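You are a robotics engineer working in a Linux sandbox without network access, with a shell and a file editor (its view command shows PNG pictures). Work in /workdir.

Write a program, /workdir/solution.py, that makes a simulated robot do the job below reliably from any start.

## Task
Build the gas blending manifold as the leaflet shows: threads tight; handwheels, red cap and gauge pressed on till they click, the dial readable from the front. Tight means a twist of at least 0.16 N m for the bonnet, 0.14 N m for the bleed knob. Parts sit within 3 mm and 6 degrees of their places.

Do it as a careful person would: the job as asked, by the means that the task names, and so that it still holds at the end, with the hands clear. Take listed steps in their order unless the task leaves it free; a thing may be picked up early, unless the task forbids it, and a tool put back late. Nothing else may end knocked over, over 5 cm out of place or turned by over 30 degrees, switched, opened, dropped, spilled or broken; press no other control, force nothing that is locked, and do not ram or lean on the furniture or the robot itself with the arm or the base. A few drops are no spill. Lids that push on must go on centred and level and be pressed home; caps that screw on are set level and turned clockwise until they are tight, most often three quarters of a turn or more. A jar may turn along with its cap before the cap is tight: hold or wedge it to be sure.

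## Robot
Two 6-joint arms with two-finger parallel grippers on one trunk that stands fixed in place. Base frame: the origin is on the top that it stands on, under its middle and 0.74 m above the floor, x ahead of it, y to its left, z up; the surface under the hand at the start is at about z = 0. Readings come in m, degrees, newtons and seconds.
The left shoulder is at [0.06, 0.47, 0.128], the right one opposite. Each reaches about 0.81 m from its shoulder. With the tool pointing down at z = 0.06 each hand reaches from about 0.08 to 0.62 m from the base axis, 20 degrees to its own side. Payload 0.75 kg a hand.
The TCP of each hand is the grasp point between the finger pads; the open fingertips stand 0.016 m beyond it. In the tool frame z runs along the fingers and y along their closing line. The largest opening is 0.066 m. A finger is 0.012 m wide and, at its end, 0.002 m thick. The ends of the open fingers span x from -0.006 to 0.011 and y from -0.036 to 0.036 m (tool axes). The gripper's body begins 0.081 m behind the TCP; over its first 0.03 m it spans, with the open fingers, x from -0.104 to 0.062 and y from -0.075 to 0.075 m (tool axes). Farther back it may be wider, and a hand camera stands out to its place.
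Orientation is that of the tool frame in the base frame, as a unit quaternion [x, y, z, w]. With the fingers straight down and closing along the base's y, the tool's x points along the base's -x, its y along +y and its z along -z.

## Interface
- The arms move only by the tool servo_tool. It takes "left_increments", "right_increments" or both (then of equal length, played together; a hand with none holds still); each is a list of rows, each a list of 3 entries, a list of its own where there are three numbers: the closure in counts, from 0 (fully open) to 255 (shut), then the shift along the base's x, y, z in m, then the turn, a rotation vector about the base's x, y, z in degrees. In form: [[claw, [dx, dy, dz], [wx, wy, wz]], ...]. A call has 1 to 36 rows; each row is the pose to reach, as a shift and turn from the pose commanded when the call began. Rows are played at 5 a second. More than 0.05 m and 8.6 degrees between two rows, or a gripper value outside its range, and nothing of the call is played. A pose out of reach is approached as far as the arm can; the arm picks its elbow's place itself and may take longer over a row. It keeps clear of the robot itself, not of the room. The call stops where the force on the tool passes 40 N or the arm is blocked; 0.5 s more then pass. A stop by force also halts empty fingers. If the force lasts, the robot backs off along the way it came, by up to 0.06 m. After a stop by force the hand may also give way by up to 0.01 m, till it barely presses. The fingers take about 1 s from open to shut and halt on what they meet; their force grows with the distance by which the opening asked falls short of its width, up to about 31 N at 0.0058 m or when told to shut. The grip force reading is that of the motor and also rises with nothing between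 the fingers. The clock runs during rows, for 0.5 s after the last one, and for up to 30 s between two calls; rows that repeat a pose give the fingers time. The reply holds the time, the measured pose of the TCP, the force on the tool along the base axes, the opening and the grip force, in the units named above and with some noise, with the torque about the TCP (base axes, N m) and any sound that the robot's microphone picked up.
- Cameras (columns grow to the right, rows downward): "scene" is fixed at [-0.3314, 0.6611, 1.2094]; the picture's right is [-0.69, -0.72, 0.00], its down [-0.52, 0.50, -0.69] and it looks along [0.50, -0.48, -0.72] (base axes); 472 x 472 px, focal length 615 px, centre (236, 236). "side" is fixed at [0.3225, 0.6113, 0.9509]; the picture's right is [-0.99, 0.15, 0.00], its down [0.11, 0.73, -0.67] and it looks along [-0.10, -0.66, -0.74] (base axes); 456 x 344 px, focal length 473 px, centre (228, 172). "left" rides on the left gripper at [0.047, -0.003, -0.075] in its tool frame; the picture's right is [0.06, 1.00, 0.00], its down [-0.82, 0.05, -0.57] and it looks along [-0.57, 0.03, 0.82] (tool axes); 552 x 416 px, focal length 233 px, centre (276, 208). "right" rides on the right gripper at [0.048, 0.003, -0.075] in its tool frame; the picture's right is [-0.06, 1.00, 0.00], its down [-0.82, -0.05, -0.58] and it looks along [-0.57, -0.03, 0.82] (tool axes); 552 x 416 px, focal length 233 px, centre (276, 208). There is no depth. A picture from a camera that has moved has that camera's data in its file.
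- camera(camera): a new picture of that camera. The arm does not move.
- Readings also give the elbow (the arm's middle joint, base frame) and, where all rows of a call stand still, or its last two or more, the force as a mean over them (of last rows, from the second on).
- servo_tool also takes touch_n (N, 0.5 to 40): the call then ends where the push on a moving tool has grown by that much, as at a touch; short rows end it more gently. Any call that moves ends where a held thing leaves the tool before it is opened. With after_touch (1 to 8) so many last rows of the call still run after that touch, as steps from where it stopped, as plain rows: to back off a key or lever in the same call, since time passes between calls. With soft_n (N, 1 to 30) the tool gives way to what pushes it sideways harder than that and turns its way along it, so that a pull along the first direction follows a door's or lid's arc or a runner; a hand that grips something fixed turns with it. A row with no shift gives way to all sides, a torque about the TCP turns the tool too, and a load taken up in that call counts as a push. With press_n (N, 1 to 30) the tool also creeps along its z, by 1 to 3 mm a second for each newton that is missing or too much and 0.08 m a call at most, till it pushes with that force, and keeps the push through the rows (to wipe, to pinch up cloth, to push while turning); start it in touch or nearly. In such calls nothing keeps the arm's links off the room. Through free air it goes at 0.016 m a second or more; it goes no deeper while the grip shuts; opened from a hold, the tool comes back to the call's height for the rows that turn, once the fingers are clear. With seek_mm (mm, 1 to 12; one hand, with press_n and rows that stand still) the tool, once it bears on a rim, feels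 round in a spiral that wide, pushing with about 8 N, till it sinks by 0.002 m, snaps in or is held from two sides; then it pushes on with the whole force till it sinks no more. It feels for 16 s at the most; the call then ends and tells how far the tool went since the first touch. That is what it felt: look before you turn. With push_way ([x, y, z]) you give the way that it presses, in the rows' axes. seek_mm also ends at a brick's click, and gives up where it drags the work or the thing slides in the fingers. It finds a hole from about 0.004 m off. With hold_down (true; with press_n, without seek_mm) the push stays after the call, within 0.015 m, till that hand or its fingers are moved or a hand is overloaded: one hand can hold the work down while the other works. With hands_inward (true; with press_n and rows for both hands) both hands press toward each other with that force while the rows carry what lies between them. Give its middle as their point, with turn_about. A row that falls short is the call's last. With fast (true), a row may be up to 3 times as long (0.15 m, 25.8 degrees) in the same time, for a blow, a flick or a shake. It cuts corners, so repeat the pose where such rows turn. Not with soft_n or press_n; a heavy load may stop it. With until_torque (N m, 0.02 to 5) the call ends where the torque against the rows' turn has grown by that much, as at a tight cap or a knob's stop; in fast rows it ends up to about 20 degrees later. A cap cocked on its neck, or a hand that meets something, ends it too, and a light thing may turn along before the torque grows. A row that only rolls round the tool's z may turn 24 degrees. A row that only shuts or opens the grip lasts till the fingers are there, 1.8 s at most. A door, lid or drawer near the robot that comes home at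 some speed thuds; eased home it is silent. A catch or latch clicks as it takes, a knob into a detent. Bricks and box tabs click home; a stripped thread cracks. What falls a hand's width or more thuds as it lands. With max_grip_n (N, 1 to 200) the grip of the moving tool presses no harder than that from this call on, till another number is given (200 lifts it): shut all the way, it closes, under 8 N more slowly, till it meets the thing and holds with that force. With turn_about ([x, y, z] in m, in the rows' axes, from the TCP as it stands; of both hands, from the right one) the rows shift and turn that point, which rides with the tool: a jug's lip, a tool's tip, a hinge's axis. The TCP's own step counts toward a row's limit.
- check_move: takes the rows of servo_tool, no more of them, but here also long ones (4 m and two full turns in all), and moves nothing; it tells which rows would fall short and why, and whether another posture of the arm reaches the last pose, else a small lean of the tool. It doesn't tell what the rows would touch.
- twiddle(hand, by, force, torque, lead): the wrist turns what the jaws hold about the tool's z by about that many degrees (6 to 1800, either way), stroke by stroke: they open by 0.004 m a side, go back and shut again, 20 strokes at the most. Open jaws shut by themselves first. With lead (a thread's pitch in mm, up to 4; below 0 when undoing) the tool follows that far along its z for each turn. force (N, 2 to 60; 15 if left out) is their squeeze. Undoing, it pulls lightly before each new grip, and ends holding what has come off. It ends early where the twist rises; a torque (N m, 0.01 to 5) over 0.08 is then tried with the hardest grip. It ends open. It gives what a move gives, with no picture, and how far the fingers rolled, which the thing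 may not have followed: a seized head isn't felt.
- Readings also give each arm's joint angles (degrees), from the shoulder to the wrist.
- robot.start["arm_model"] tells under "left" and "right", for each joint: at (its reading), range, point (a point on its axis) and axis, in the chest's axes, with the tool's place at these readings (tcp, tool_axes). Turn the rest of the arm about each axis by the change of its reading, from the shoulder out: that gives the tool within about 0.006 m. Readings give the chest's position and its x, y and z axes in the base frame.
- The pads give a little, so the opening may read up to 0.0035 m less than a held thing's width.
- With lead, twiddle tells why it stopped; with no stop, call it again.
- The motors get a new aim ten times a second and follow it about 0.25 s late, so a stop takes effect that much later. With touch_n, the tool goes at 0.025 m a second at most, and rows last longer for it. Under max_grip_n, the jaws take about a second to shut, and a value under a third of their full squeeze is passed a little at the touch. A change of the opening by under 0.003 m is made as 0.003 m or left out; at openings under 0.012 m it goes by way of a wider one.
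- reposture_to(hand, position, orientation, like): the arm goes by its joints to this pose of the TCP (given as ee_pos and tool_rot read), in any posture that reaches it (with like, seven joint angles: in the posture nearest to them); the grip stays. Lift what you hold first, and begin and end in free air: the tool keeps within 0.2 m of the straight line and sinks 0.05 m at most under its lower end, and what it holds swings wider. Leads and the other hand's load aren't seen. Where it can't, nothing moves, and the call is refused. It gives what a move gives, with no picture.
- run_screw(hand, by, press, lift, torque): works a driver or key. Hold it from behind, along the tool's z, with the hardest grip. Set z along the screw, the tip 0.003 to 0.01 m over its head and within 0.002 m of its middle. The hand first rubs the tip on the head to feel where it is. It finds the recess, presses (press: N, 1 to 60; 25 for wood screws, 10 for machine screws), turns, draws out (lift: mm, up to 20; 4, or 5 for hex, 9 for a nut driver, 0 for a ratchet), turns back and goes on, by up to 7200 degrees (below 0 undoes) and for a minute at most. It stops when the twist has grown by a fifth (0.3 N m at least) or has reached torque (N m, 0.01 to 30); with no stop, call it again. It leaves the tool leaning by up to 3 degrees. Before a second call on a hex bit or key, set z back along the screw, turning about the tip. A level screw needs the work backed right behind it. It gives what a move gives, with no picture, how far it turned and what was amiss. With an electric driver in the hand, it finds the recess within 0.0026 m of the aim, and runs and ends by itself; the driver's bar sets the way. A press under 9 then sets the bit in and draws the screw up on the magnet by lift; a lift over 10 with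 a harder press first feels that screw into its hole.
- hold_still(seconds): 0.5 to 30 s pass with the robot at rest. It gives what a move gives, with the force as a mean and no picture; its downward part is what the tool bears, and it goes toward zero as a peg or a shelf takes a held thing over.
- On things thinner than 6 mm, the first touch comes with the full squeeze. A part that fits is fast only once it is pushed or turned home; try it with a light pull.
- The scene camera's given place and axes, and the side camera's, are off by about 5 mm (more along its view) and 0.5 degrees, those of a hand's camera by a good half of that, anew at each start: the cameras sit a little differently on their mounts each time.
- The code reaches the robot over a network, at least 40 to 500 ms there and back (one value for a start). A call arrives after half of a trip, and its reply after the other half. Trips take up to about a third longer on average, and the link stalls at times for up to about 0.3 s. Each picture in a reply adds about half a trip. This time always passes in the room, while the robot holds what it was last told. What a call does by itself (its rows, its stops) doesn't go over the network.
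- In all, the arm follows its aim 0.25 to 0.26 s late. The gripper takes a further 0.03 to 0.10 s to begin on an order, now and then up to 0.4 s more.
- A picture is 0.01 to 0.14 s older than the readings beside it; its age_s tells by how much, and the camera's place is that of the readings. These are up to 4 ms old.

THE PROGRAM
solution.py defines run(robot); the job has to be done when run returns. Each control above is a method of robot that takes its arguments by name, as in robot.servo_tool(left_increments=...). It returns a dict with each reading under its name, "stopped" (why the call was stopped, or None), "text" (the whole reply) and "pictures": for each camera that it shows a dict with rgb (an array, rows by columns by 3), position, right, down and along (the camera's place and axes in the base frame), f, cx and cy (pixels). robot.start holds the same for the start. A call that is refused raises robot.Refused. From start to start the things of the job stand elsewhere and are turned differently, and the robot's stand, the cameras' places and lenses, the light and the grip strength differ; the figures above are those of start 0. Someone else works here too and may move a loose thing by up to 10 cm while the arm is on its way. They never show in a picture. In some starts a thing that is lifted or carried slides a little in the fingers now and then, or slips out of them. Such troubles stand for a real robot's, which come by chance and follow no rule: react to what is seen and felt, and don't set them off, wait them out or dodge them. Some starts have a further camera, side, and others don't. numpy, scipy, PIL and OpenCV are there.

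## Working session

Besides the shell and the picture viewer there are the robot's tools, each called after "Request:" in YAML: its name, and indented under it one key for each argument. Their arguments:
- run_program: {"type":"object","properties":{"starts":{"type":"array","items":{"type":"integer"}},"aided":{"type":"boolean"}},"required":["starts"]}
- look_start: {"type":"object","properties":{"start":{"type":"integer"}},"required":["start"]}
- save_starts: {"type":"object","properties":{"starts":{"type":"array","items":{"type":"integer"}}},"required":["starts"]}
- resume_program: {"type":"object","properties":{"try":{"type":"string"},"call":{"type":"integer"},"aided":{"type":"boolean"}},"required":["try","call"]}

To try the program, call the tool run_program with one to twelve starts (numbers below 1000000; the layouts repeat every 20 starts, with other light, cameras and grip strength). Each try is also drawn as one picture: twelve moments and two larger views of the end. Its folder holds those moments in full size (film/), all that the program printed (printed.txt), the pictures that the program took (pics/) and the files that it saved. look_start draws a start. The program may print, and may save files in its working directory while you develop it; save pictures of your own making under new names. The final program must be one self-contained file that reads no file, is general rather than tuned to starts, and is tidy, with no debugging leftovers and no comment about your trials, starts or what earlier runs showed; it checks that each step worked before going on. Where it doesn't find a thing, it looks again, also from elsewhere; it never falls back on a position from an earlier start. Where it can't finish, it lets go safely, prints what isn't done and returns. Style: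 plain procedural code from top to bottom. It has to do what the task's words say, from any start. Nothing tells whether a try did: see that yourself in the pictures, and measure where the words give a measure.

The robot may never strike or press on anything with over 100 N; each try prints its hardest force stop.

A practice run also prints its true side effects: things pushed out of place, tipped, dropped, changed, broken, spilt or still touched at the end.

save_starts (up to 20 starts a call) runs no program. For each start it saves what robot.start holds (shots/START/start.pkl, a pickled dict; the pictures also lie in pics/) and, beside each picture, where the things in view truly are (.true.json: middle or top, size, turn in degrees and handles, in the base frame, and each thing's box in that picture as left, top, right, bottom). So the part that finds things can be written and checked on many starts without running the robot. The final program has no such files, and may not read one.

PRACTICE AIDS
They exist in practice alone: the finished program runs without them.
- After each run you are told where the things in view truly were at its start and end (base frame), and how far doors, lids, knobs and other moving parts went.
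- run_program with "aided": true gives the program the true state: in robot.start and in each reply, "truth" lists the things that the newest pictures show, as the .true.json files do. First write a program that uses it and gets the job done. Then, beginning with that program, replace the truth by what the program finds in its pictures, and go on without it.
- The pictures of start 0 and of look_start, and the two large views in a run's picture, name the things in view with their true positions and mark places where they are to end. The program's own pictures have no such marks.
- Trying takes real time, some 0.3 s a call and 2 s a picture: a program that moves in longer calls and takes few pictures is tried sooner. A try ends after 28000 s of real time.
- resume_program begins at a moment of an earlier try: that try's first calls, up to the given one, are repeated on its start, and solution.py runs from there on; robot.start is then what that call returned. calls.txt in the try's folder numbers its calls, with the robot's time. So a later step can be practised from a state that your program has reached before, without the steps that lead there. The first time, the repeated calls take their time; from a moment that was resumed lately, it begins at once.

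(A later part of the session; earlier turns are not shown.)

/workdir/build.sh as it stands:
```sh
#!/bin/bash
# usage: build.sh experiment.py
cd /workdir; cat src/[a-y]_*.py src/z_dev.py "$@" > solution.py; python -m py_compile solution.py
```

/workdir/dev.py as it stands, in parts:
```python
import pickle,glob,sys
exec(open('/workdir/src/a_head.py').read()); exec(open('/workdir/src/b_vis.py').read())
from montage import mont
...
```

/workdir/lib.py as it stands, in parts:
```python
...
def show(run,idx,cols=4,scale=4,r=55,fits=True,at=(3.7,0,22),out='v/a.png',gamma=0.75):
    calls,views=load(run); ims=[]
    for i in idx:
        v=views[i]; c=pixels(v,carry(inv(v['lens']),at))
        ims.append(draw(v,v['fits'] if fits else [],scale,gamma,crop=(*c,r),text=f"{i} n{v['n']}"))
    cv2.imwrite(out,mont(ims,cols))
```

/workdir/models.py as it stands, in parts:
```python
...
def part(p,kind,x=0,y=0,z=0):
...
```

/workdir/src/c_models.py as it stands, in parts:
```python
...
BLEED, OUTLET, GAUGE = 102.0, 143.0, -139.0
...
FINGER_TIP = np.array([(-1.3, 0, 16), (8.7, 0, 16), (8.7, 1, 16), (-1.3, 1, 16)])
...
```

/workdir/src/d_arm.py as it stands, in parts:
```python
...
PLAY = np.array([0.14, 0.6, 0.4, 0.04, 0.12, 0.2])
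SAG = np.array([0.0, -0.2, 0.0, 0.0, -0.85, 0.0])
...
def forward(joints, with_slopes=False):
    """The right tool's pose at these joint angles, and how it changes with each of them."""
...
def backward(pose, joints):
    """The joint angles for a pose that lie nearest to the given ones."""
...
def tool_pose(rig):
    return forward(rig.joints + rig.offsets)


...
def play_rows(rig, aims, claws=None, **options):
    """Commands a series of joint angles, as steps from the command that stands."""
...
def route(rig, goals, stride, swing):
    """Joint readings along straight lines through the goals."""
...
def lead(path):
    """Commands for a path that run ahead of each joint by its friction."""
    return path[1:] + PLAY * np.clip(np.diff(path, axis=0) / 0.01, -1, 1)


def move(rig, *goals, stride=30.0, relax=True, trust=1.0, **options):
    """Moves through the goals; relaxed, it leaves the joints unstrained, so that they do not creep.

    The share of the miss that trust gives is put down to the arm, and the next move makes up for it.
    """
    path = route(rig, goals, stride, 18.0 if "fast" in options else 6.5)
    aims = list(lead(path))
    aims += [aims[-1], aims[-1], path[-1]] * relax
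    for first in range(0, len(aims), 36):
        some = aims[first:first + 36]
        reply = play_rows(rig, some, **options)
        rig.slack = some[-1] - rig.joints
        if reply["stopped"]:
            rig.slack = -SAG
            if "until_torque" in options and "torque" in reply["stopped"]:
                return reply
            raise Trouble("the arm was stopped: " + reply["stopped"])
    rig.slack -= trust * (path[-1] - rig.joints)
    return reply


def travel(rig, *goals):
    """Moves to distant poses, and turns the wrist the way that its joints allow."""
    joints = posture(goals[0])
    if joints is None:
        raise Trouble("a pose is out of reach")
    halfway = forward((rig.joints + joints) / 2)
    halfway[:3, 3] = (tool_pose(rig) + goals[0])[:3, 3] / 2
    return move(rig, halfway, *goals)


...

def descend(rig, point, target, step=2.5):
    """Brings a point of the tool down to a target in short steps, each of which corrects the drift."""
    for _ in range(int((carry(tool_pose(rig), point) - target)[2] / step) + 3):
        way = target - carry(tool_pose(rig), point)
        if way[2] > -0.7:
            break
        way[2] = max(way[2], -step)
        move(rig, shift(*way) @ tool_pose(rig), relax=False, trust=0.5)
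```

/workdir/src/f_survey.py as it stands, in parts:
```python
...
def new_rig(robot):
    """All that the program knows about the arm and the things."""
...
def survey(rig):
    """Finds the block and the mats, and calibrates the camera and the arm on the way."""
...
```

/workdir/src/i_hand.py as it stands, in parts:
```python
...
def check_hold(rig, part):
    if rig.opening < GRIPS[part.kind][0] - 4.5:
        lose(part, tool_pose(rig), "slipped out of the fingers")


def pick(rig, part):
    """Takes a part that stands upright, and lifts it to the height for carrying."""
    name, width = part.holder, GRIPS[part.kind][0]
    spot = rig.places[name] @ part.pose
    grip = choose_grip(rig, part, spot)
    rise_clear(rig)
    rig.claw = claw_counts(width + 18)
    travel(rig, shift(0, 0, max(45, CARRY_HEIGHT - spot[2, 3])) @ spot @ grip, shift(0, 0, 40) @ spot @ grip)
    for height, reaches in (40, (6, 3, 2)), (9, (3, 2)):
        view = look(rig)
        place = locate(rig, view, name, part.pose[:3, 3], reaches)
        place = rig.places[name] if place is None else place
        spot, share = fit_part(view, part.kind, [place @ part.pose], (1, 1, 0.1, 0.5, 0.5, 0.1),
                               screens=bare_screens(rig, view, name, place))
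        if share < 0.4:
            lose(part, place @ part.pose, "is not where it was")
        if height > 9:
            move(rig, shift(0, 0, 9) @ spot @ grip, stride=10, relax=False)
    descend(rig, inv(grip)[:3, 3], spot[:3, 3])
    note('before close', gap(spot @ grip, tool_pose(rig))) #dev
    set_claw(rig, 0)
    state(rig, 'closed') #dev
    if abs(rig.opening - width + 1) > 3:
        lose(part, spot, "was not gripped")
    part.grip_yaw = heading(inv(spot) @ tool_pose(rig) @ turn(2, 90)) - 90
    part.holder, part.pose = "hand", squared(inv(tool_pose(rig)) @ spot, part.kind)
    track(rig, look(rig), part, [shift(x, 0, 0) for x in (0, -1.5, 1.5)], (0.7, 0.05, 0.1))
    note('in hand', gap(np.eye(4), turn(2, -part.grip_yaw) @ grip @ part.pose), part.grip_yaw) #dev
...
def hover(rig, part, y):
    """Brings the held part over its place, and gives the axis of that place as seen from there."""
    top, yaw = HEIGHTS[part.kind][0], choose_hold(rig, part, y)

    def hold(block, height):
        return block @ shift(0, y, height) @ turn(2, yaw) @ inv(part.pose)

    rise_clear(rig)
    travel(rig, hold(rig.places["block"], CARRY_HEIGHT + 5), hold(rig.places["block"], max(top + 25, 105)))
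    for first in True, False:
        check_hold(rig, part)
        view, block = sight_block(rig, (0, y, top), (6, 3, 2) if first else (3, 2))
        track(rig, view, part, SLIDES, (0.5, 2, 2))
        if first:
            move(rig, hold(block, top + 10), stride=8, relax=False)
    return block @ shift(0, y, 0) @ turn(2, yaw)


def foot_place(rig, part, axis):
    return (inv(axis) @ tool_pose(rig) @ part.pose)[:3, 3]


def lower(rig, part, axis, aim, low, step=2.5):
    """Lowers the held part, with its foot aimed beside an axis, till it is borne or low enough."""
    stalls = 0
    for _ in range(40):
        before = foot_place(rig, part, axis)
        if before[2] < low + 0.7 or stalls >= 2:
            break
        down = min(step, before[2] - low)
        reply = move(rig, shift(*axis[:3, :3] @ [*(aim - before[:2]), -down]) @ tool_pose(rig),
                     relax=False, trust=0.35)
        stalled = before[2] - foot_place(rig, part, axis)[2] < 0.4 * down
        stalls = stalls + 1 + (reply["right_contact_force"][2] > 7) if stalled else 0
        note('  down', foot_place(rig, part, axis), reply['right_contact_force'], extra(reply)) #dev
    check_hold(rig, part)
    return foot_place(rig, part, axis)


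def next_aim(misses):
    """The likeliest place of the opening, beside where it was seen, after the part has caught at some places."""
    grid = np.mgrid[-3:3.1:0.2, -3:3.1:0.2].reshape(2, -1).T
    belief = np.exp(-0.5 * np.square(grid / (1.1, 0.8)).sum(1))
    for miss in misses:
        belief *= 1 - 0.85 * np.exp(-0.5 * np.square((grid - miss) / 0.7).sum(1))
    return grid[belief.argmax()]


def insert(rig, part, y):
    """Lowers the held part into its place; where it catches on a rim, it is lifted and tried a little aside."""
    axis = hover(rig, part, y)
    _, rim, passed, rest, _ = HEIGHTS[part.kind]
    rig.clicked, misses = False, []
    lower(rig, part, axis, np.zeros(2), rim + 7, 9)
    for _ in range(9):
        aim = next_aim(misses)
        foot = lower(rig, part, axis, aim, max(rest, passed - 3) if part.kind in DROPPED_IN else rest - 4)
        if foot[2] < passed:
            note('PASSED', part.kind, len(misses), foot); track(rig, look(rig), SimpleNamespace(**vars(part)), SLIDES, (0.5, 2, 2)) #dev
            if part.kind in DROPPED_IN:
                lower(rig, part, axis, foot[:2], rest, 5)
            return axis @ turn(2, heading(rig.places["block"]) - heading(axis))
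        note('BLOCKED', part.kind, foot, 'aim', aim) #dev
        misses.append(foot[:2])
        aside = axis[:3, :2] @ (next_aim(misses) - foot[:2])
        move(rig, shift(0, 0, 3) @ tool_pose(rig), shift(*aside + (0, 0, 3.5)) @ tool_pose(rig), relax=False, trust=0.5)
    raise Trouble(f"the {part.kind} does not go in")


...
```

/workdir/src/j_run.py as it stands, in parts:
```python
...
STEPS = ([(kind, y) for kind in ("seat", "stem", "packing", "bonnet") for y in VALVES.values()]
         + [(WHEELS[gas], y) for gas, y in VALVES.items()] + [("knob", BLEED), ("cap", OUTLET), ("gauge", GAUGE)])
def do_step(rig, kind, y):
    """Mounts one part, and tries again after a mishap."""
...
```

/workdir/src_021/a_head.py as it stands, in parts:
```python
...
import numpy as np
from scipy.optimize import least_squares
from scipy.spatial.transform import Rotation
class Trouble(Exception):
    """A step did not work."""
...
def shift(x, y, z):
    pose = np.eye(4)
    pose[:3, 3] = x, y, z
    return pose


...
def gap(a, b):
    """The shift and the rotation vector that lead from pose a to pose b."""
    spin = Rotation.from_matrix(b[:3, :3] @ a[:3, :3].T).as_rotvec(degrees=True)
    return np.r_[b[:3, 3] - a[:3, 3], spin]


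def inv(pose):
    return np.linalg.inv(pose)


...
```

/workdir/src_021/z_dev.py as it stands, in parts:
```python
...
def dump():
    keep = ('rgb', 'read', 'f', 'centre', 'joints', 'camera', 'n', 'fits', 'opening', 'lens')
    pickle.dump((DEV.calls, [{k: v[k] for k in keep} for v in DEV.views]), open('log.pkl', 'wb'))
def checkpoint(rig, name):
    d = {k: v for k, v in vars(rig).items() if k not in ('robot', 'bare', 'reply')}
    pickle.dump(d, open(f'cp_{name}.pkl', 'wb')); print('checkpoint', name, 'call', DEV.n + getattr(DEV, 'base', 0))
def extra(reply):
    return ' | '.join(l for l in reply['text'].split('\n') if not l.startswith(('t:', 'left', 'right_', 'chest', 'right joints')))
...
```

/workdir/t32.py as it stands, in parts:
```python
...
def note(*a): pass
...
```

```bash
cd /workdir && python - <<'E'
s=open('src/a_head.py').read()
s=s.replace("import least_squares","import least_squares, lsq_linear")
open('src/a_head.py','w').write(s)
s=open('src/d_arm.py').read()
a=s.index('def move('); b=s.index('def travel(')
s=s[:a]+'''def follow(rig, aims, goal, trust, **options):
    """Commands joint angles that are to lead to a goal.

    The share of the miss that trust gives is put down to the arm, and the next move makes up for it.
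    """
    for first in range(0, len(aims), 36):
        some = aims[first:first + 36]
        reply = play_rows(rig, some, **options)
        rig.slack = some[-1] - rig.joints
        if reply["stopped"]:
            rig.slack = -SAG
            if "until_torque" in options and "torque" in reply["stopped"]:
                return reply
            raise Trouble("the arm was stopped: " + reply["stopped"])
    rig.slack -= trust * (goal - rig.joints)
    return reply


def move(rig, *goals, stride=30.0, relax=True, trust=1.0, **options):
    """Moves through the goals; relaxed, it leaves the joints unstrained, so that they do not creep."""
    path = route(rig, goals, stride, 18.0 if "fast" in options else 6.5)
    aims = list(lead(path))
    return follow(rig, aims + [aims[-1], aims[-1], path[-1]] * relax, path[-1], trust, **options)


def sink(rig, goal, point, trust=0.4):
    """A short, exact move down to a goal, for the sake of one point of the tool.

    Shoulder and elbow never turn back, as their friction would spoil the move; the wrist makes up for them.
    """
    joints = rig.joints + rig.offsets
    pose, slopes = forward(joints, True)
    slopes[:3] += np.radians(np.cross(slopes[3:].T, pose[:3, :3] @ point)).T
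    slopes *= np.array([3, 3, 2, 1, 1, 1])[:, None]
    least = [-np.inf, 0, 0, -np.inf, -np.inf, -np.inf]
    step = lsq_linear(slopes, slopes @ (backward(goal, joints) - joints), (least, np.inf), "bvls").x
    play = PLAY * np.clip(step / 0.01, -1, 1)
    play[1:3] = PLAY[1:3]
    count = int(np.linalg.norm(gap(pose, goal)[:3]) / 6) + 1
    aims = [rig.joints + play + step * (i + 1) / count for i in range(count)]
    return follow(rig, aims, rig.joints + step, trust)


'''+s[b:]
s=s[:s.index('def descend(')].rstrip()+'\n'
open('src/d_arm.py','w').write(s)
s=open('src/i_hand.py').read()
s=s.replace('''        if height > 9:
            move(rig, shift(0, 0, 9) @ spot @ grip, stride=10, relax=False)
    descend(rig, inv(grip)[:3, 3], spot[:3, 3])
''','''        sink(rig, shift(0, 0, height) @ spot @ grip, FINGER_TIP[0], 0.7)
    for _ in range(3):
        note('   at', gap(spot @ grip, tool_pose(rig))) #dev
        if gap(spot @ grip, tool_pose(rig))[2] < 1:
            break
        sink(rig, spot @ grip, FINGER_TIP[0])
''').replace("for height, reaches in (40, (6, 3, 2)), (9, (3, 2)):","for height, reaches in (9, (6, 3, 2)), (0.5, (3, 2)):")
s=s.replace("move(rig, hold(block, top + 10), stride=8, relax=False)","sink(rig, hold(block, top + 10), part.pose[:3, 3], 0.7)")
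a=s.index('def lower('); b=s.index('def next_aim(')
s=s[:a]+'''def lower(rig, part, axis, aim, low, step=2.5):
    """Lowers the held part, with its foot aimed beside an axis, till it is borne or low enough."""
    stalls, drag = 0, 4.0
    for _ in range(40):
        before = foot_place(rig, part, axis)[2]
        if before < low + 0.7 or stalls == 4:
            break
        down = min(step, before - low)
        force = sink(rig, axis @ shift(*aim, before - down) @ inv(part.pose), part.pose[:3, 3])["right_contact_force"][2]
        note('  down', foot_place(rig, part, axis), rig.reply['right_contact_force'], gap(axis, tool_pose(rig) @ part.pose)[3:5], extra(rig.reply)) #dev
        if before - foot_place(rig, part, axis)[2] > 0.4 * down:
            stalls, drag = 0, min(force, drag + 1)
        else:
            stalls = 4 if force > drag + 4 else stalls + 1
    check_hold(rig, part)
    return foot_place(rig, part, axis)


'''+s[b:]
s=s.replace("    lower(rig, part, axis, np.zeros(2), rim + 7, 9)\n","    lower(rig, part, axis, np.zeros(2), rim + 5.5, 15)\n")
open('src/i_hand.py','w').write(s)
E
cat > x12.py <<'E'
def main(robot):
    rig = new_rig(robot)
    survey(rig)
    checkpoint(rig, 'survey')
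    for kind, y in STEPS[:9] + [('cap',OUTLET)]:
        note('=====', kind, y, 't', rig.reply['t'])
        do_step(rig, kind, y)
        checkpoint(rig, f'{kind}{y:.0f}'.replace(' ', '')); dump()
    note('END', rig.reply['t'], [l for l in _out if 'Trying' in l], 'blocked', sum('BLOCKED' in l for l in _out))
E
./build.sh x12.py; python - <<'E'
import sys; sys.path.insert(0,'/workdir')
from lib import *
show('023_start4',[11,12,25,26,54,55],cols=3,scale=4,r=70,at=(3.7,0,35))
E
```

```text
(no output)
```

View /workdir/v/a.png

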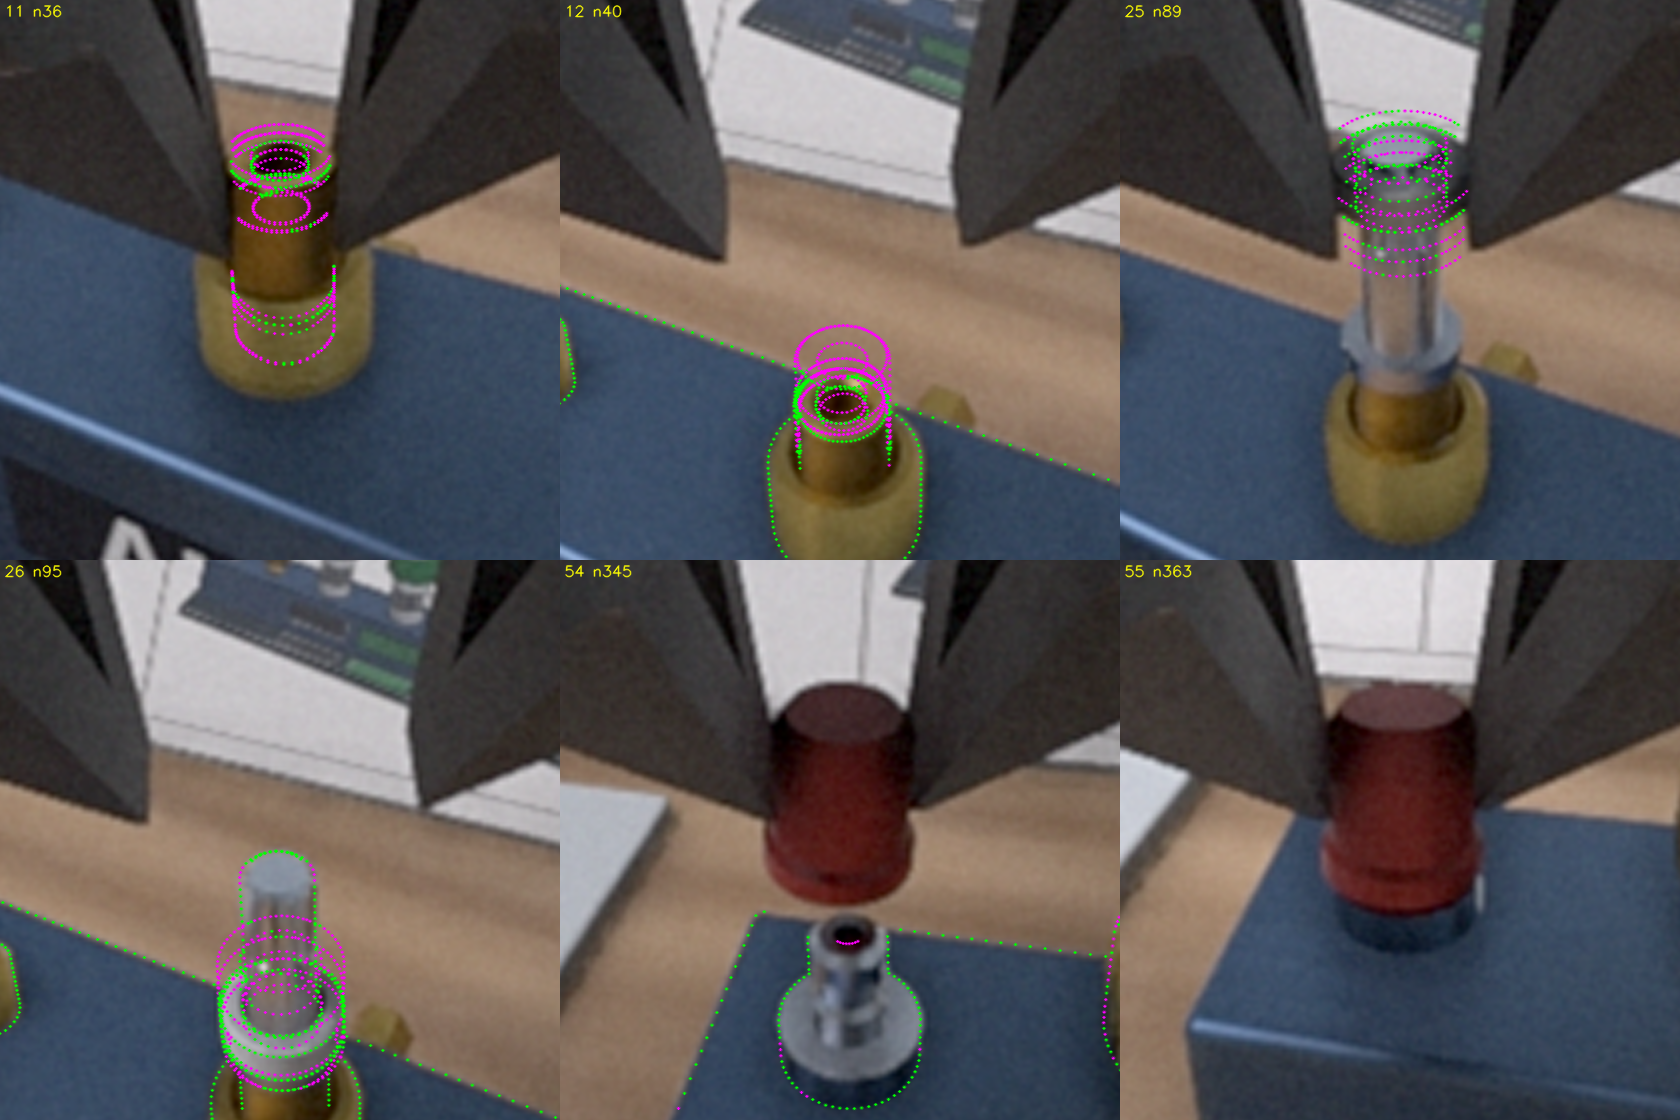

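Request:
run_program:
  starts: [4,11,12,14]

```text
start 4: the program ran to its end; ended at 382 s after 254 calls; force stops 0; side effects: none; picture: runs/024_start4/film.png
truly, at the start (base frame, m): manifold block middle [0.342, -0.249, 0.033], turned -89.0 degrees; valve seat middle [0.248, 0.1, 0.017], turned -90.0 degrees; valve stem middle [0.306, 0.1, 0.024], turned -90.0 degrees; stem packing middle [0.366, 0.1, 0.02], turned -90.0 degrees; valve seat middle [0.248, 0.045, 0.017], turned -90.0 degrees; valve stem middle [0.306, 0.045, 0.024], turned -90.0 degrees; stem packing middle [0.366, 0.045, 0.02], turned -90.0 degrees; valve seat middle [0.248, -0.01, 0.017], turned -90.0 degrees; valve stem middle [0.306, -0.01, 0.024], turned -90.0 degrees; stem packing middle [0.366, -0.01, 0.02], turned -90.0 degrees; bonnet middle [0.248, -0.473, 0.025], turned -90.0 degrees; black handwheel middle [0.312, -0.535, 0.018], turned -90.0 degrees; bonnet middle [0.248, -0.535, 0.025], turned -90.0 degrees; green handwheel middle [0.312, -0.597, 0.018], turned -90.0 degrees; bonnet middle [0.248, -0.597, 0.025], turned -90.0 degrees; orange handwheel middle [0.312, -0.473, 0.018], turned -90.0 degrees
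truly, at the end (base frame, m): manifold block middle [0.342, -0.249, 0.033], turned -89.0 degrees; valve stem middle [0.343, -0.328, 0.08], turned -125.0 degrees; stem packing middle [0.343, -0.328, 0.073], turned -123.0 degrees; valve seat middle [0.342, -0.265, 0.058], turned -129.0 degrees; valve stem middle [0.342, -0.265, 0.08], turned -124.0 degrees; stem packing middle [0.342, -0.265, 0.073], turned -118.0 degrees; valve seat middle [0.342, -0.202, 0.058], turned -126.0 degrees; valve stem middle [0.342, -0.202, 0.08], turned -127.0 degrees; stem packing middle [0.342, -0.203, 0.073], turned -119.0 degrees; bonnet middle [0.248, -0.473, 0.025], turned -90.0 degrees; black handwheel middle [0.312, -0.535, 0.018], turned -90.0 degrees; bonnet middle [0.248, -0.535, 0.025], turned -90.0 degrees; green handwheel middle [0.312, -0.597, 0.018], turned -90.0 degrees; bonnet middle [0.248, -0.597, 0.025], turned -90.0 degrees; orange handwheel middle [0.312, -0.473, 0.018], turned -90.0 degrees; bleed knob middle [0.411, 0.08, 0.019], turned -90.0 degrees
[254 v75] END 381.1 [] blocked 0 real time 648

start 11: the program ran to its end; ended at 326 s after 249 calls; force stops 0; side effects: none; picture: runs/024_start11/film.png
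truly, at the start (base frame, m): manifold block middle [0.296, -0.241, 0.033], turned -86.0 degrees; valve seat middle [0.248, 0.1, 0.017], turned -90.0 degrees; valve stem middle [0.306, 0.1, 0.024], turned -90.0 degrees; valve seat middle [0.248, 0.045, 0.017], turned -90.0 degrees; valve stem middle [0.306, 0.045, 0.024], turned -90.0 degrees; stem packing middle [0.366, 0.045, 0.02], turned -90.0 degrees; valve seat middle [0.248, -0.01, 0.017], turned -90.0 degrees; valve stem middle [0.306, -0.01, 0.024], turned -90.0 degrees; stem packing middle [0.366, -0.01, 0.02], turned -90.0 degrees; bonnet middle [0.248, -0.473, 0.025], turned -90.0 degrees; black handwheel middle [0.312, -0.535, 0.018], turned -90.0 degrees; bonnet middle [0.248, -0.535, 0.025], turned -90.0 degrees; green handwheel middle [0.312, -0.597, 0.018], turned -90.0 degrees; bonnet middle [0.248, -0.597, 0.025], turned -90.0 degrees; orange handwheel middle [0.312, -0.473, 0.018], turned -90.0 degrees; bleed knob middle [0.412, 0.08, 0.019], turned -90.0 degrees
truly, at the end (base frame, m): manifold block middle [0.296, -0.241, 0.033], turned -86.0 degrees; valve seat middle [0.301, -0.319, 0.058], turned -127.0 degrees; valve stem middle [0.301, -0.319, 0.08], turned -122.0 degrees; valve seat middle [0.297, -0.256, 0.058], turned -126.0 degrees; valve stem middle [0.297, -0.257, 0.08], turned -120.0 degrees; valve seat middle [0.293, -0.193, 0.058], turned -123.0 degrees; valve stem middle [0.293, -0.193, 0.08], turned -119.0 degrees; stem packing middle [0.293, -0.193, 0.073], turned -112.0 degrees; bonnet middle [0.248, -0.473, 0.025], turned -90.0 degrees; black handwheel middle [0.312, -0.535, 0.018], turned -90.0 degrees; bonnet middle [0.248, -0.535, 0.025], turned -90.0 degrees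; green handwheel middle [0.312, -0.597, 0.018], turned -90.0 degrees; bonnet middle [0.248, -0.597, 0.025], turned -90.0 degrees; orange handwheel middle [0.312, -0.473, 0.018], turned -90.0 degrees; bleed knob middle [0.412, 0.08, 0.019], turned -90.0 degrees; red outlet cap middle [0.287, -0.098, 0.062], turned -110.0 degrees
[249 v75] END 326.0 [] blocked 0 real time 569

start 12: the program ran to its end; ended at 351 s after 259 calls; force stops 0; side effects: none; picture: runs/024_start12/film.png
truly, at the start (base frame, m): manifold block middle [0.343, -0.242, 0.033], turned -84.0 degrees; valve seat middle [0.248, 0.1, 0.017], turned -90.0 degrees; valve stem middle [0.306, 0.1, 0.024], turned -90.0 degrees; stem packing middle [0.366, 0.1, 0.02], turned -90.0 degrees; valve seat middle [0.248, 0.045, 0.017], turned -90.0 degrees; valve stem middle [0.306, 0.045, 0.024], turned -90.0 degrees; stem packing middle [0.366, 0.045, 0.02], turned -90.0 degrees; valve seat middle [0.248, -0.01, 0.017], turned -90.0 degrees; valve stem middle [0.306, -0.01, 0.024], turned -90.0 degrees; stem packing middle [0.366, -0.01, 0.02], turned -90.0 degrees; bonnet middle [0.248, -0.473, 0.025], turned -90.0 degrees; black handwheel middle [0.312, -0.535, 0.018], turned -90.0 degrees; bonnet middle [0.248, -0.535, 0.025], turned -90.0 degrees; green handwheel middle [0.312, -0.597, 0.018], turned -90.0 degrees; bonnet middle [0.248, -0.597, 0.025], turned -90.0 degrees; orange handwheel middle [0.312, -0.473, 0.018], turned -90.0 degrees
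truly, at the end (base frame, m): manifold block middle [0.343, -0.242, 0.033], turned -84.0 degrees; valve seat middle [0.352, -0.319, 0.058], turned -126.0 degrees; valve stem middle [0.352, -0.319, 0.08], turned -121.0 degrees; stem packing middle [0.352, -0.319, 0.073], turned -115.0 degrees; valve seat middle [0.345, -0.257, 0.058], turned -124.0 degrees; valve stem middle [0.345, -0.256, 0.08], turned -119.0 degrees; stem packing middle [0.345, -0.257, 0.073], turned -113.0 degrees; valve seat middle [0.338, -0.194, 0.058], turned -122.0 degrees; valve stem middle [0.339, -0.195, 0.08], turned -117.0 degrees; stem packing middle [0.338, -0.195, 0.073], turned -111.0 degrees; bonnet middle [0.248, -0.473, 0.025], turned -90.0 degrees; black handwheel middle [0.312, -0.535, 0.018], turned -90.0 degrees; bonnet middle [0.248, -0.535, 0.025], turned -90.0 degrees; green handwheel middle [0.312, -0.597, 0.018], turned -90.0 degrees; bonnet middle [0.248, -0.597, 0.025], turned -90.0 degrees; orange handwheel middle [0.312, -0.473, 0.018], turned -90.0 degrees
[259 v75] END 350.4 [] blocked 0 real time 594

start 14: the program ran to its end; ended at 310 s after 248 calls; force stops 0; side effects: none; picture: runs/024_start14/film.png
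truly, at the start (base frame, m): manifold block middle [0.327, -0.241, 0.033], turned -85.0 degrees; valve seat middle [0.248, 0.1, 0.017], turned -90.0 degrees; valve stem middle [0.306, 0.1, 0.024], turned -90.0 degrees; valve seat middle [0.248, 0.045, 0.017], turned -90.0 degrees; valve stem middle [0.306, 0.045, 0.024], turned -90.0 degrees; stem packing middle [0.366, 0.045, 0.02], turned -90.0 degrees; valve seat middle [0.248, -0.01, 0.017], turned -90.0 degrees; valve stem middle [0.306, -0.01, 0.024], turned -90.0 degrees; stem packing middle [0.366, -0.01, 0.02], turned -90.0 degrees; bonnet middle [0.248, -0.473, 0.025], turned -90.0 degrees; black handwheel middle [0.312, -0.535, 0.018], turned -90.0 degrees; bonnet middle [0.248, -0.535, 0.025], turned -90.0 degrees; green handwheel middle [0.312, -0.597, 0.018], turned -90.0 degrees; bonnet middle [0.248, -0.597, 0.025], turned -90.0 degrees; orange handwheel middle [0.312, -0.473, 0.018], turned -90.0 degrees; bleed knob middle [0.412, 0.08, 0.019], turned -90.0 degrees
truly, at the end (base frame, m): manifold block middle [0.327, -0.241, 0.033], turned -85.0 degrees; valve seat middle [0.333, -0.319, 0.058], turned -126.0 degrees; valve stem middle [0.334, -0.319, 0.08], turned -121.0 degrees; valve seat middle [0.328, -0.257, 0.058], turned -125.0 degrees; valve stem middle [0.328, -0.257, 0.08], turned -119.0 degrees; valve seat middle [0.323, -0.194, 0.058], turned -123.0 degrees; valve stem middle [0.324, -0.194, 0.08], turned -117.0 degrees; stem packing middle [0.324, -0.194, 0.073], turned -112.0 degrees; bonnet middle [0.248, -0.473, 0.025], turned -90.0 degrees; black handwheel middle [0.312, -0.535, 0.018], turned -90.0 degrees; bonnet middle [0.248, -0.535, 0.025], turned -90.0 degrees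; green handwheel middle [0.312, -0.597, 0.018], turned -90.0 degrees; bonnet middle [0.248, -0.597, 0.025], turned -90.0 degrees; orange handwheel middle [0.312, -0.473, 0.018], turned -90.0 degrees; bleed knob middle [0.411, 0.079, 0.019], turned -90.0 degrees; red outlet cap middle [0.315, -0.099, 0.062], turned -109.0 degrees
[248 v75] END 309.9 [] blocked 0 real time 545
```

```bash
cd /workdir; ls; ls src; wc -l src/*; cat build.sh; cat x11.py; cat src/a_*.py src/b_*.py
```

```text
__pycache__
blockfit.pkl
blockfit2.pkl
blockfit3.pkl
build.sh
dev.py
devlib.py
items.pkl
kin.py
lib.py
matfit.pkl
matfit2.pkl
models.py
montage.py
pics
plot.py
runs
sfm.pkl
sfm.py
shots
showlog.py
solution.py
src
src_021
start0
t1.py
t10.py
t11.py
t12.py
t13.py
t14.py
t15.py
t16.py
t17.py
t18.py
t19.py
t2.py
t20.py
t21.py
t22.py
t23.py
t24.py
t25.py
t26.py
t27.py
t28.py
t29.py
t3.py
t30.py
t31.py
t32.py
t33.py
t34.py
t4.py
t5.py
t6.py
t7.py
t8.py
t9.py
v
x1.py
x10.py
x11.py
x12.py
x2.py
x3.py
x4.py
x5.py
x6.py
x7.py
x8.py
x9.py
xlib.py
a_head.py
b_vis.py
c_models.py
d_arm.py
e_look.py
f_survey.py
g_plan.py
h_find.py
i_hand.py
j_run.py
z_dev.py
   61 src/a_head.py
  199 src/b_vis.py
  127 src/c_models.py
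  167 src/d_arm.py
  136 src/e_look.py
   58 src/f_survey.py
   64 src/g_plan.py
   81 src/h_find.py
  304 src/i_hand.py
   21 src/j_run.py
   55 src/z_dev.py
 1273 total
#!/bin/bash
# usage: build.sh experiment.py
cd /workdir; cat src/[a-y]_*.py src/z_dev.py "$@" > solution.py; python -m py_compile solution.py
def main(robot):
    rig = new_rig(robot)
    survey(rig)
    checkpoint(rig, 'survey')
    for kind, y in STEPS:
        note('=====', kind, y, 't', rig.reply['t'])
        do_step(rig, kind, y)
        checkpoint(rig, f'{kind}{y:.0f}'.replace(' ', '')); dump()
    rise_clear(rig)
    travel(rig, rig.places['block'] @ upright(0, 0, 260, 0)); look(rig)
    note('END', rig.reply['t'], [l for l in _out if 'Trying' in l], 'blocked', sum('BLOCKED' in l for l in _out))
from types import SimpleNamespace

import cv2
import numpy as np
from scipy.optimize import least_squares, lsq_linear
from scipy.spatial.transform import Rotation


class Trouble(Exception):
    """A step did not work."""


# ---------------------------------------------------------------- poses

def turn(axis, degrees):
    """The 4 x 4 pose that turns about the x (0), y (1) or z (2) axis."""
    pose = np.eye(4)
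    i, j = (axis + 1) % 3, (axis + 2) % 3
    pose[i, i] = pose[j, j] = np.cos(np.radians(degrees))
    pose[j, i] = np.sin(np.radians(degrees))
    pose[i, j] = -pose[j, i]
    return pose


def shift(x, y, z):
    pose = np.eye(4)
    pose[:3, 3] = x, y, z
    return pose


def nudge(step):
    """The pose for a shift (mm) and a rotation vector (degrees)."""
    pose = shift(*step[:3])
    pose[:3, :3] = Rotation.from_rotvec(step[3:], degrees=True).as_matrix()
    return pose


def gap(a, b):
    """The shift and the rotation vector that lead from pose a to pose b."""
    spin = Rotation.from_matrix(b[:3, :3] @ a[:3, :3].T).as_rotvec(degrees=True)
    return np.r_[b[:3, 3] - a[:3, 3], spin]


def inv(pose):
    return np.linalg.inv(pose)


def carry(pose, points):
    return np.asarray(points, float) @ pose[:3, :3].T + pose[:3, 3]


def unit(v):
    return v / (np.linalg.norm(v, axis=-1, keepdims=True) + 1e-12)


def heading(pose):
    return np.degrees(np.arctan2(pose[1, 0], pose[0, 0]))


def wrap(degrees):
    return (degrees + 180) % 360 - 180


# ---------------------------------------------------------------- shapes and outline fitting

def loft(rings, tint=None, group=None, weight=1.0, spacing=2.0):
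    """A convex solid through counter-clockwise rings; a single ring is a flat marking.

    Its edges are sampled, each sample with the two faces that meet there. The tint is the
    mix of red, green and blue that is higher inside the outline than outside; a tint of
    zeros takes any change of colour, and None makes a solid that only hides others.
    """
    rings = np.array(rings, float)
    ahead = np.roll(rings, -1, axis=1)
    up = unit(np.cross(rings[0] - rings[0].mean(0), ahead[0] - rings[0].mean(0)).sum(0))
    n = rings.shape[1]
    sides = unit(np.cross(ahead[1:] - rings[:-1], rings[1:] - ahead[:-1]))
    faces = np.concatenate([np.tile(-up, (1, n, 1)), sides, np.tile(up, (1, n, 1))])
    start = np.concatenate([rings, rings[:-1]]).reshape(-1, 3)
    end = np.concatenate([ahead, rings[1:]]).reshape(-1, 3)
    one = np.concatenate([faces[:-1], sides]).reshape(-1, 3)
    other = np.concatenate([faces[1:], np.roll(sides, 1, axis=1)]).reshape(-1, 3)
    length = np.linalg.norm(end - start, axis=1)
    count = np.ceil(length / spacing - 0.013).astype(int).clip(1)
    edge = np.repeat(np.arange(len(start)), count)
    along = (np.arange(len(edge)) - np.repeat(np.cumsum(count) - count, count) + 0.5) / count[edge]
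    normals = np.vstack([sides.reshape(-1, 3), -up, up])
    corners = rings.reshape(-1, 3)
    middle = corners.mean(0)
    return dict(points=start[edge] + along[:, None] * (end - start)[edge],
                tangents=unit(end - start)[edge], one=one[edge], other=other[edge],
                weights=weight * (length / count)[edge] / spacing, normals=normals,
                offsets=(corners @ normals.T).max(0), middle=middle, flat=len(rings) == 1,
                radius=np.linalg.norm(corners - middle, axis=1).max(), tint=tint, group=group)


def circle(x, y, z, radius, n=32):
    a = np.arange(n) * 2 * np.pi / n
    return np.c_[x + radius * np.cos(a), y + radius * np.sin(a), np.full(n, z)]


def rectangle(x0, x1, y0, y1, z):
    return [(x0, y0, z), (x1, y0, z), (x1, y1, z), (x0, y1, z)]


def moved(solids, pose, **changes):
    """The solids put at a pose."""
    spin, out = pose[:3, :3].T, []
    for s in solids:
        s = dict(s, points=carry(pose, s["points"]), middle=carry(pose, s["middle"]), **changes)
        for key in ("tangents", "one", "other", "normals"):
            s[key] = s[key] @ spin
        s["offsets"] = s["offsets"] + s["normals"] @ pose[:3, 3]
        out.append(s)
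    return out


def pixels(view, points):
    """Where points, given in the camera's axes, lie in the picture."""
    return points[..., :2] / np.maximum(points[..., 2:], 1e-3) * view["f"] + view["centre"]


def entry_depth(solid, points, margin):
    """How far towards each point (as a share of the way) the line of sight enters the solid."""
    depth = np.full(len(points), np.inf)
    miss = np.linalg.norm(np.cross(unit(points), solid["middle"]), axis=1)
    near = miss < solid["radius"] + 2 * margin
    slope = points[near] @ solid["normals"].T
    cross = (solid["offsets"] + margin) / np.where(np.abs(slope) < 1e-9, 1e-9, slope)
    enter = np.where(slope < 0, cross, 0).max(1)
    leave = np.where(slope < 0, np.inf, cross).min(1)
    depth[near] = np.where(enter < leave, enter, np.inf)
    return depth


def outline(view, solids, pose, screens=(), whole=False):
    """The visible outline samples of solids that stand at a pose in the camera's axes."""
    solids = moved(solids, pose)
    height, width = view["rgb"].shape[:2]
    found = []
    for number, s in enumerate(solids):
        if s["tint"] is None:
            continue
        p = s["points"]
        back, front = (p * s["one"]).sum(1) > 0, (p * s["other"]).sum(1) < 0
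        keep = back & front if s["flat"] else back == front
        at = pixels(view, p)
        keep &= (p[:, 2] > 15) & (whole | (at > 3).all(1) & (at < [width - 4, height - 4]).all(1))
        index = np.flatnonzero(keep)
        across = np.cross(p[index], s["tangents"][index])
        across *= -np.sign(across @ s["middle"])[:, None]
        seen = np.linalg.norm(across, axis=1) / np.linalg.norm(p[index], axis=1)
        found.append(np.c_[p[index], unit(across[:, :2]), np.tile(s["tint"], (len(index), 1)),
                           s["weights"][index] * seen, np.full(len(index), number), index])
    found = np.vstack(found)
    points, owner = found[:, :3], found[:, 9].astype(int)
    outside = points + 0.003 * points[:, 2:] * np.c_[found[:, 3:5], np.zeros(len(found))]
    keep = np.ones(len(found), bool)
    for number, s in enumerate(solids):
        if not s["flat"]:
            kin = np.array([s["group"] is not None and t["group"] == s["group"] for t in solids])
            depth = entry_depth(s, outside, 0.0)
            keep &= (owner == number) | (depth > np.where(kin[owner], 1e3, 0.975))
    for s in screens:
        keep &= entry_depth(s, points, s.get("margin", 1.0)) > 1.0
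    found = found[keep]
    return dict(points=found[:, :3], normals=found[:, 3:5], tints=found[:, 5:8],
                weights=found[:, 8], owner=owner[keep], index=found[:, 10].astype(int))


def edge_profiles(view, line, reach):
    """The strength of the expected edge along each sample's normal, every half pixel."""
    steps = np.arange(-reach - 1, reach + 1.25, 0.5)
    at = pixels(view, line["points"])[:, None] + steps[None, :, None] * line["normals"][:, None]
    colours = cv2.remap(view["smooth"], at.astype(np.float32), None, cv2.INTER_CUBIC,
                        borderMode=cv2.BORDER_REPLICATE)
    change = colours[:, :-4] + colours[:, 1:-3] - colours[:, 3:-1] - colours[:, 4:]
    strength = np.where(line["tints"].any(1)[:, None], (change * line["tints"][:, None]).sum(2),
                        np.linalg.norm(change, axis=2) / 2.5)
    level = 12 + cv2.blur(colours.mean(2), (13, 1))[:, 2:-2]
    peak = np.zeros_like(strength)
    a, b, c = strength[:, :-2], strength[:, 1:-1], strength[:, 2:]
    top = (b > a) & (b >= c) & (b > 0)
    peak[:, 1:-1] = np.where(top, b, 0) / level[:, 1:-1]
    place = np.tile(steps[2:-2], (len(at), 1))
    place[:, 1:-1] += np.where(top, 0.25 * (a - c) / np.minimum(a - 2 * b + c, -1e-6), 0)
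    return place, peak


def outline_slopes(view, line, pivot):
    """How each sample moves along its normal when the solids shift or turn about the pivot."""
    p, n = line["points"], line["normals"]
    pull = np.c_[n, -(n * p[:, :2]).sum(1) / p[:, 2]] * (view["f"] / p[:, 2:])
    return np.c_[pull, np.radians(np.cross(p - pivot, pull))]


def fit_outline(view, solids, pose, spread, reaches, screens=(), pivot=(0, 0, 0)):
    """Moves solids from a guessed pose (in the camera's axes) till their outline lies on edges.

    The spread says how far off the guess may be along and about the solids' own axes, about
    the pivot. The result holds the pose, the share of the outline that was found and its length.
    """
    guess = pose @ shift(*pivot)
    axes = np.kron(np.eye(2), guess[:3, :3])
    prior = axes @ np.diag(1 / np.square(spread, dtype=float)) @ axes.T
    for reach in reaches:
        line = outline(view, solids, pose, screens)
        if len(line["points"]) < 6:
            return dict(pose=pose, share=0.0, length=0.0, line=line, hit=line["weights"] * 0,
                        covariance=np.linalg.inv(prior))
        place, contrast = edge_profiles(view, line, reach)
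        strength = contrast ** 2 / (contrast ** 2 + 0.17 ** 2)
        centre = carry(pose, pivot)
        slopes = outline_slopes(view, line, centre)
        off = gap(guess, pose @ shift(*pivot))
        step, rows = np.zeros(6), np.arange(len(place))
        for width in np.geomspace(reach / 1.5, max(0.6, reach / 8), 8):
            score = strength / (1 + ((place - (slopes @ step)[:, None]) / width) ** 2) ** 2
            best = score.argmax(1)
            hit, target = score[rows, best], place[rows, best]
            weights = hit * line["weights"] / max(width, 1.0) ** 2
            normal = slopes.T @ (slopes * weights[:, None]) + prior
            step = np.linalg.solve(normal, slopes.T @ (weights * target) - prior @ off)
        pose = shift(*centre) @ nudge(step) @ shift(*-centre) @ pose
    length = line["weights"].sum()
    near = 1 / (1 + ((place - (slopes @ step)[:, None]) / 0.8) ** 4)
    hit = (near * contrast ** 2 / (contrast ** 2 + 0.08 ** 2)).max(1)
    return dict(pose=pose, share=hit @ line["weights"] / length, length=length, line=line, hit=hit,
                covariance=np.linalg.inv(normal))


def make_view(picture):
    axes = np.eye(4)
    axes[:3, :3] = Rotation.from_matrix(np.c_[picture["right"], picture["down"], picture["along"]]).as_matrix()
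    axes[:3, 3] = 1000 * np.asarray(picture["position"])
    rgb = np.asarray(picture["rgb"])
    return dict(rgb=rgb, smooth=cv2.GaussianBlur(rgb.astype(np.float32), (0, 0), 0.7), read=axes,
                f=picture["f"], centre=np.array([picture["cx"], picture["cy"]]) - 0.5)


def outline_scores(view, line, moves, blur):
    """The share of an outline that lies near edges after each of many moves (in the camera's axes)."""
    if blur not in view:
        soft = cv2.GaussianBlur(view["smooth"], (0, 0), blur)
        slopes = np.stack(np.gradient(soft, axis=(1, 0)), axis=2)
        view[blur] = slopes * (2.5 * np.hypot(blur, 1) / (12 + soft.mean(2)))[..., None, None]
    height, width = view["rgb"].shape[:2]
    ends = line["points"] + 0.002 * line["points"][:, 2:] * np.c_[line["normals"], 0 * line["weights"]]
    scores = []
    for some in np.array_split(moves, len(moves) * len(ends) // 200000 + 1):
        at, out = (pixels(view, p @ some[:, :3, :3].transpose(0, 2, 1) + some[:, None, :3, 3])
                   for p in (line["points"], ends))
        column, row = np.rint(at).astype(int).transpose(2, 0, 1)
        inside = (column >= 0) & (column < width) & (row >= 0) & (row < height)
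        slope = view[blur][row.clip(0, height - 1), column.clip(0, width - 1)]
        change = np.einsum("mpdc,mpd->mpc", slope, unit(at - out))
        strength = np.where(line["tints"].any(1), (change * line["tints"]).sum(2),
                            np.linalg.norm(change, axis=2) / 2.5)
        scores.append((inside * strength / (np.abs(strength) + 0.2)) @ line["weights"])
    return np.concatenate(scores) / line["weights"].sum()
```

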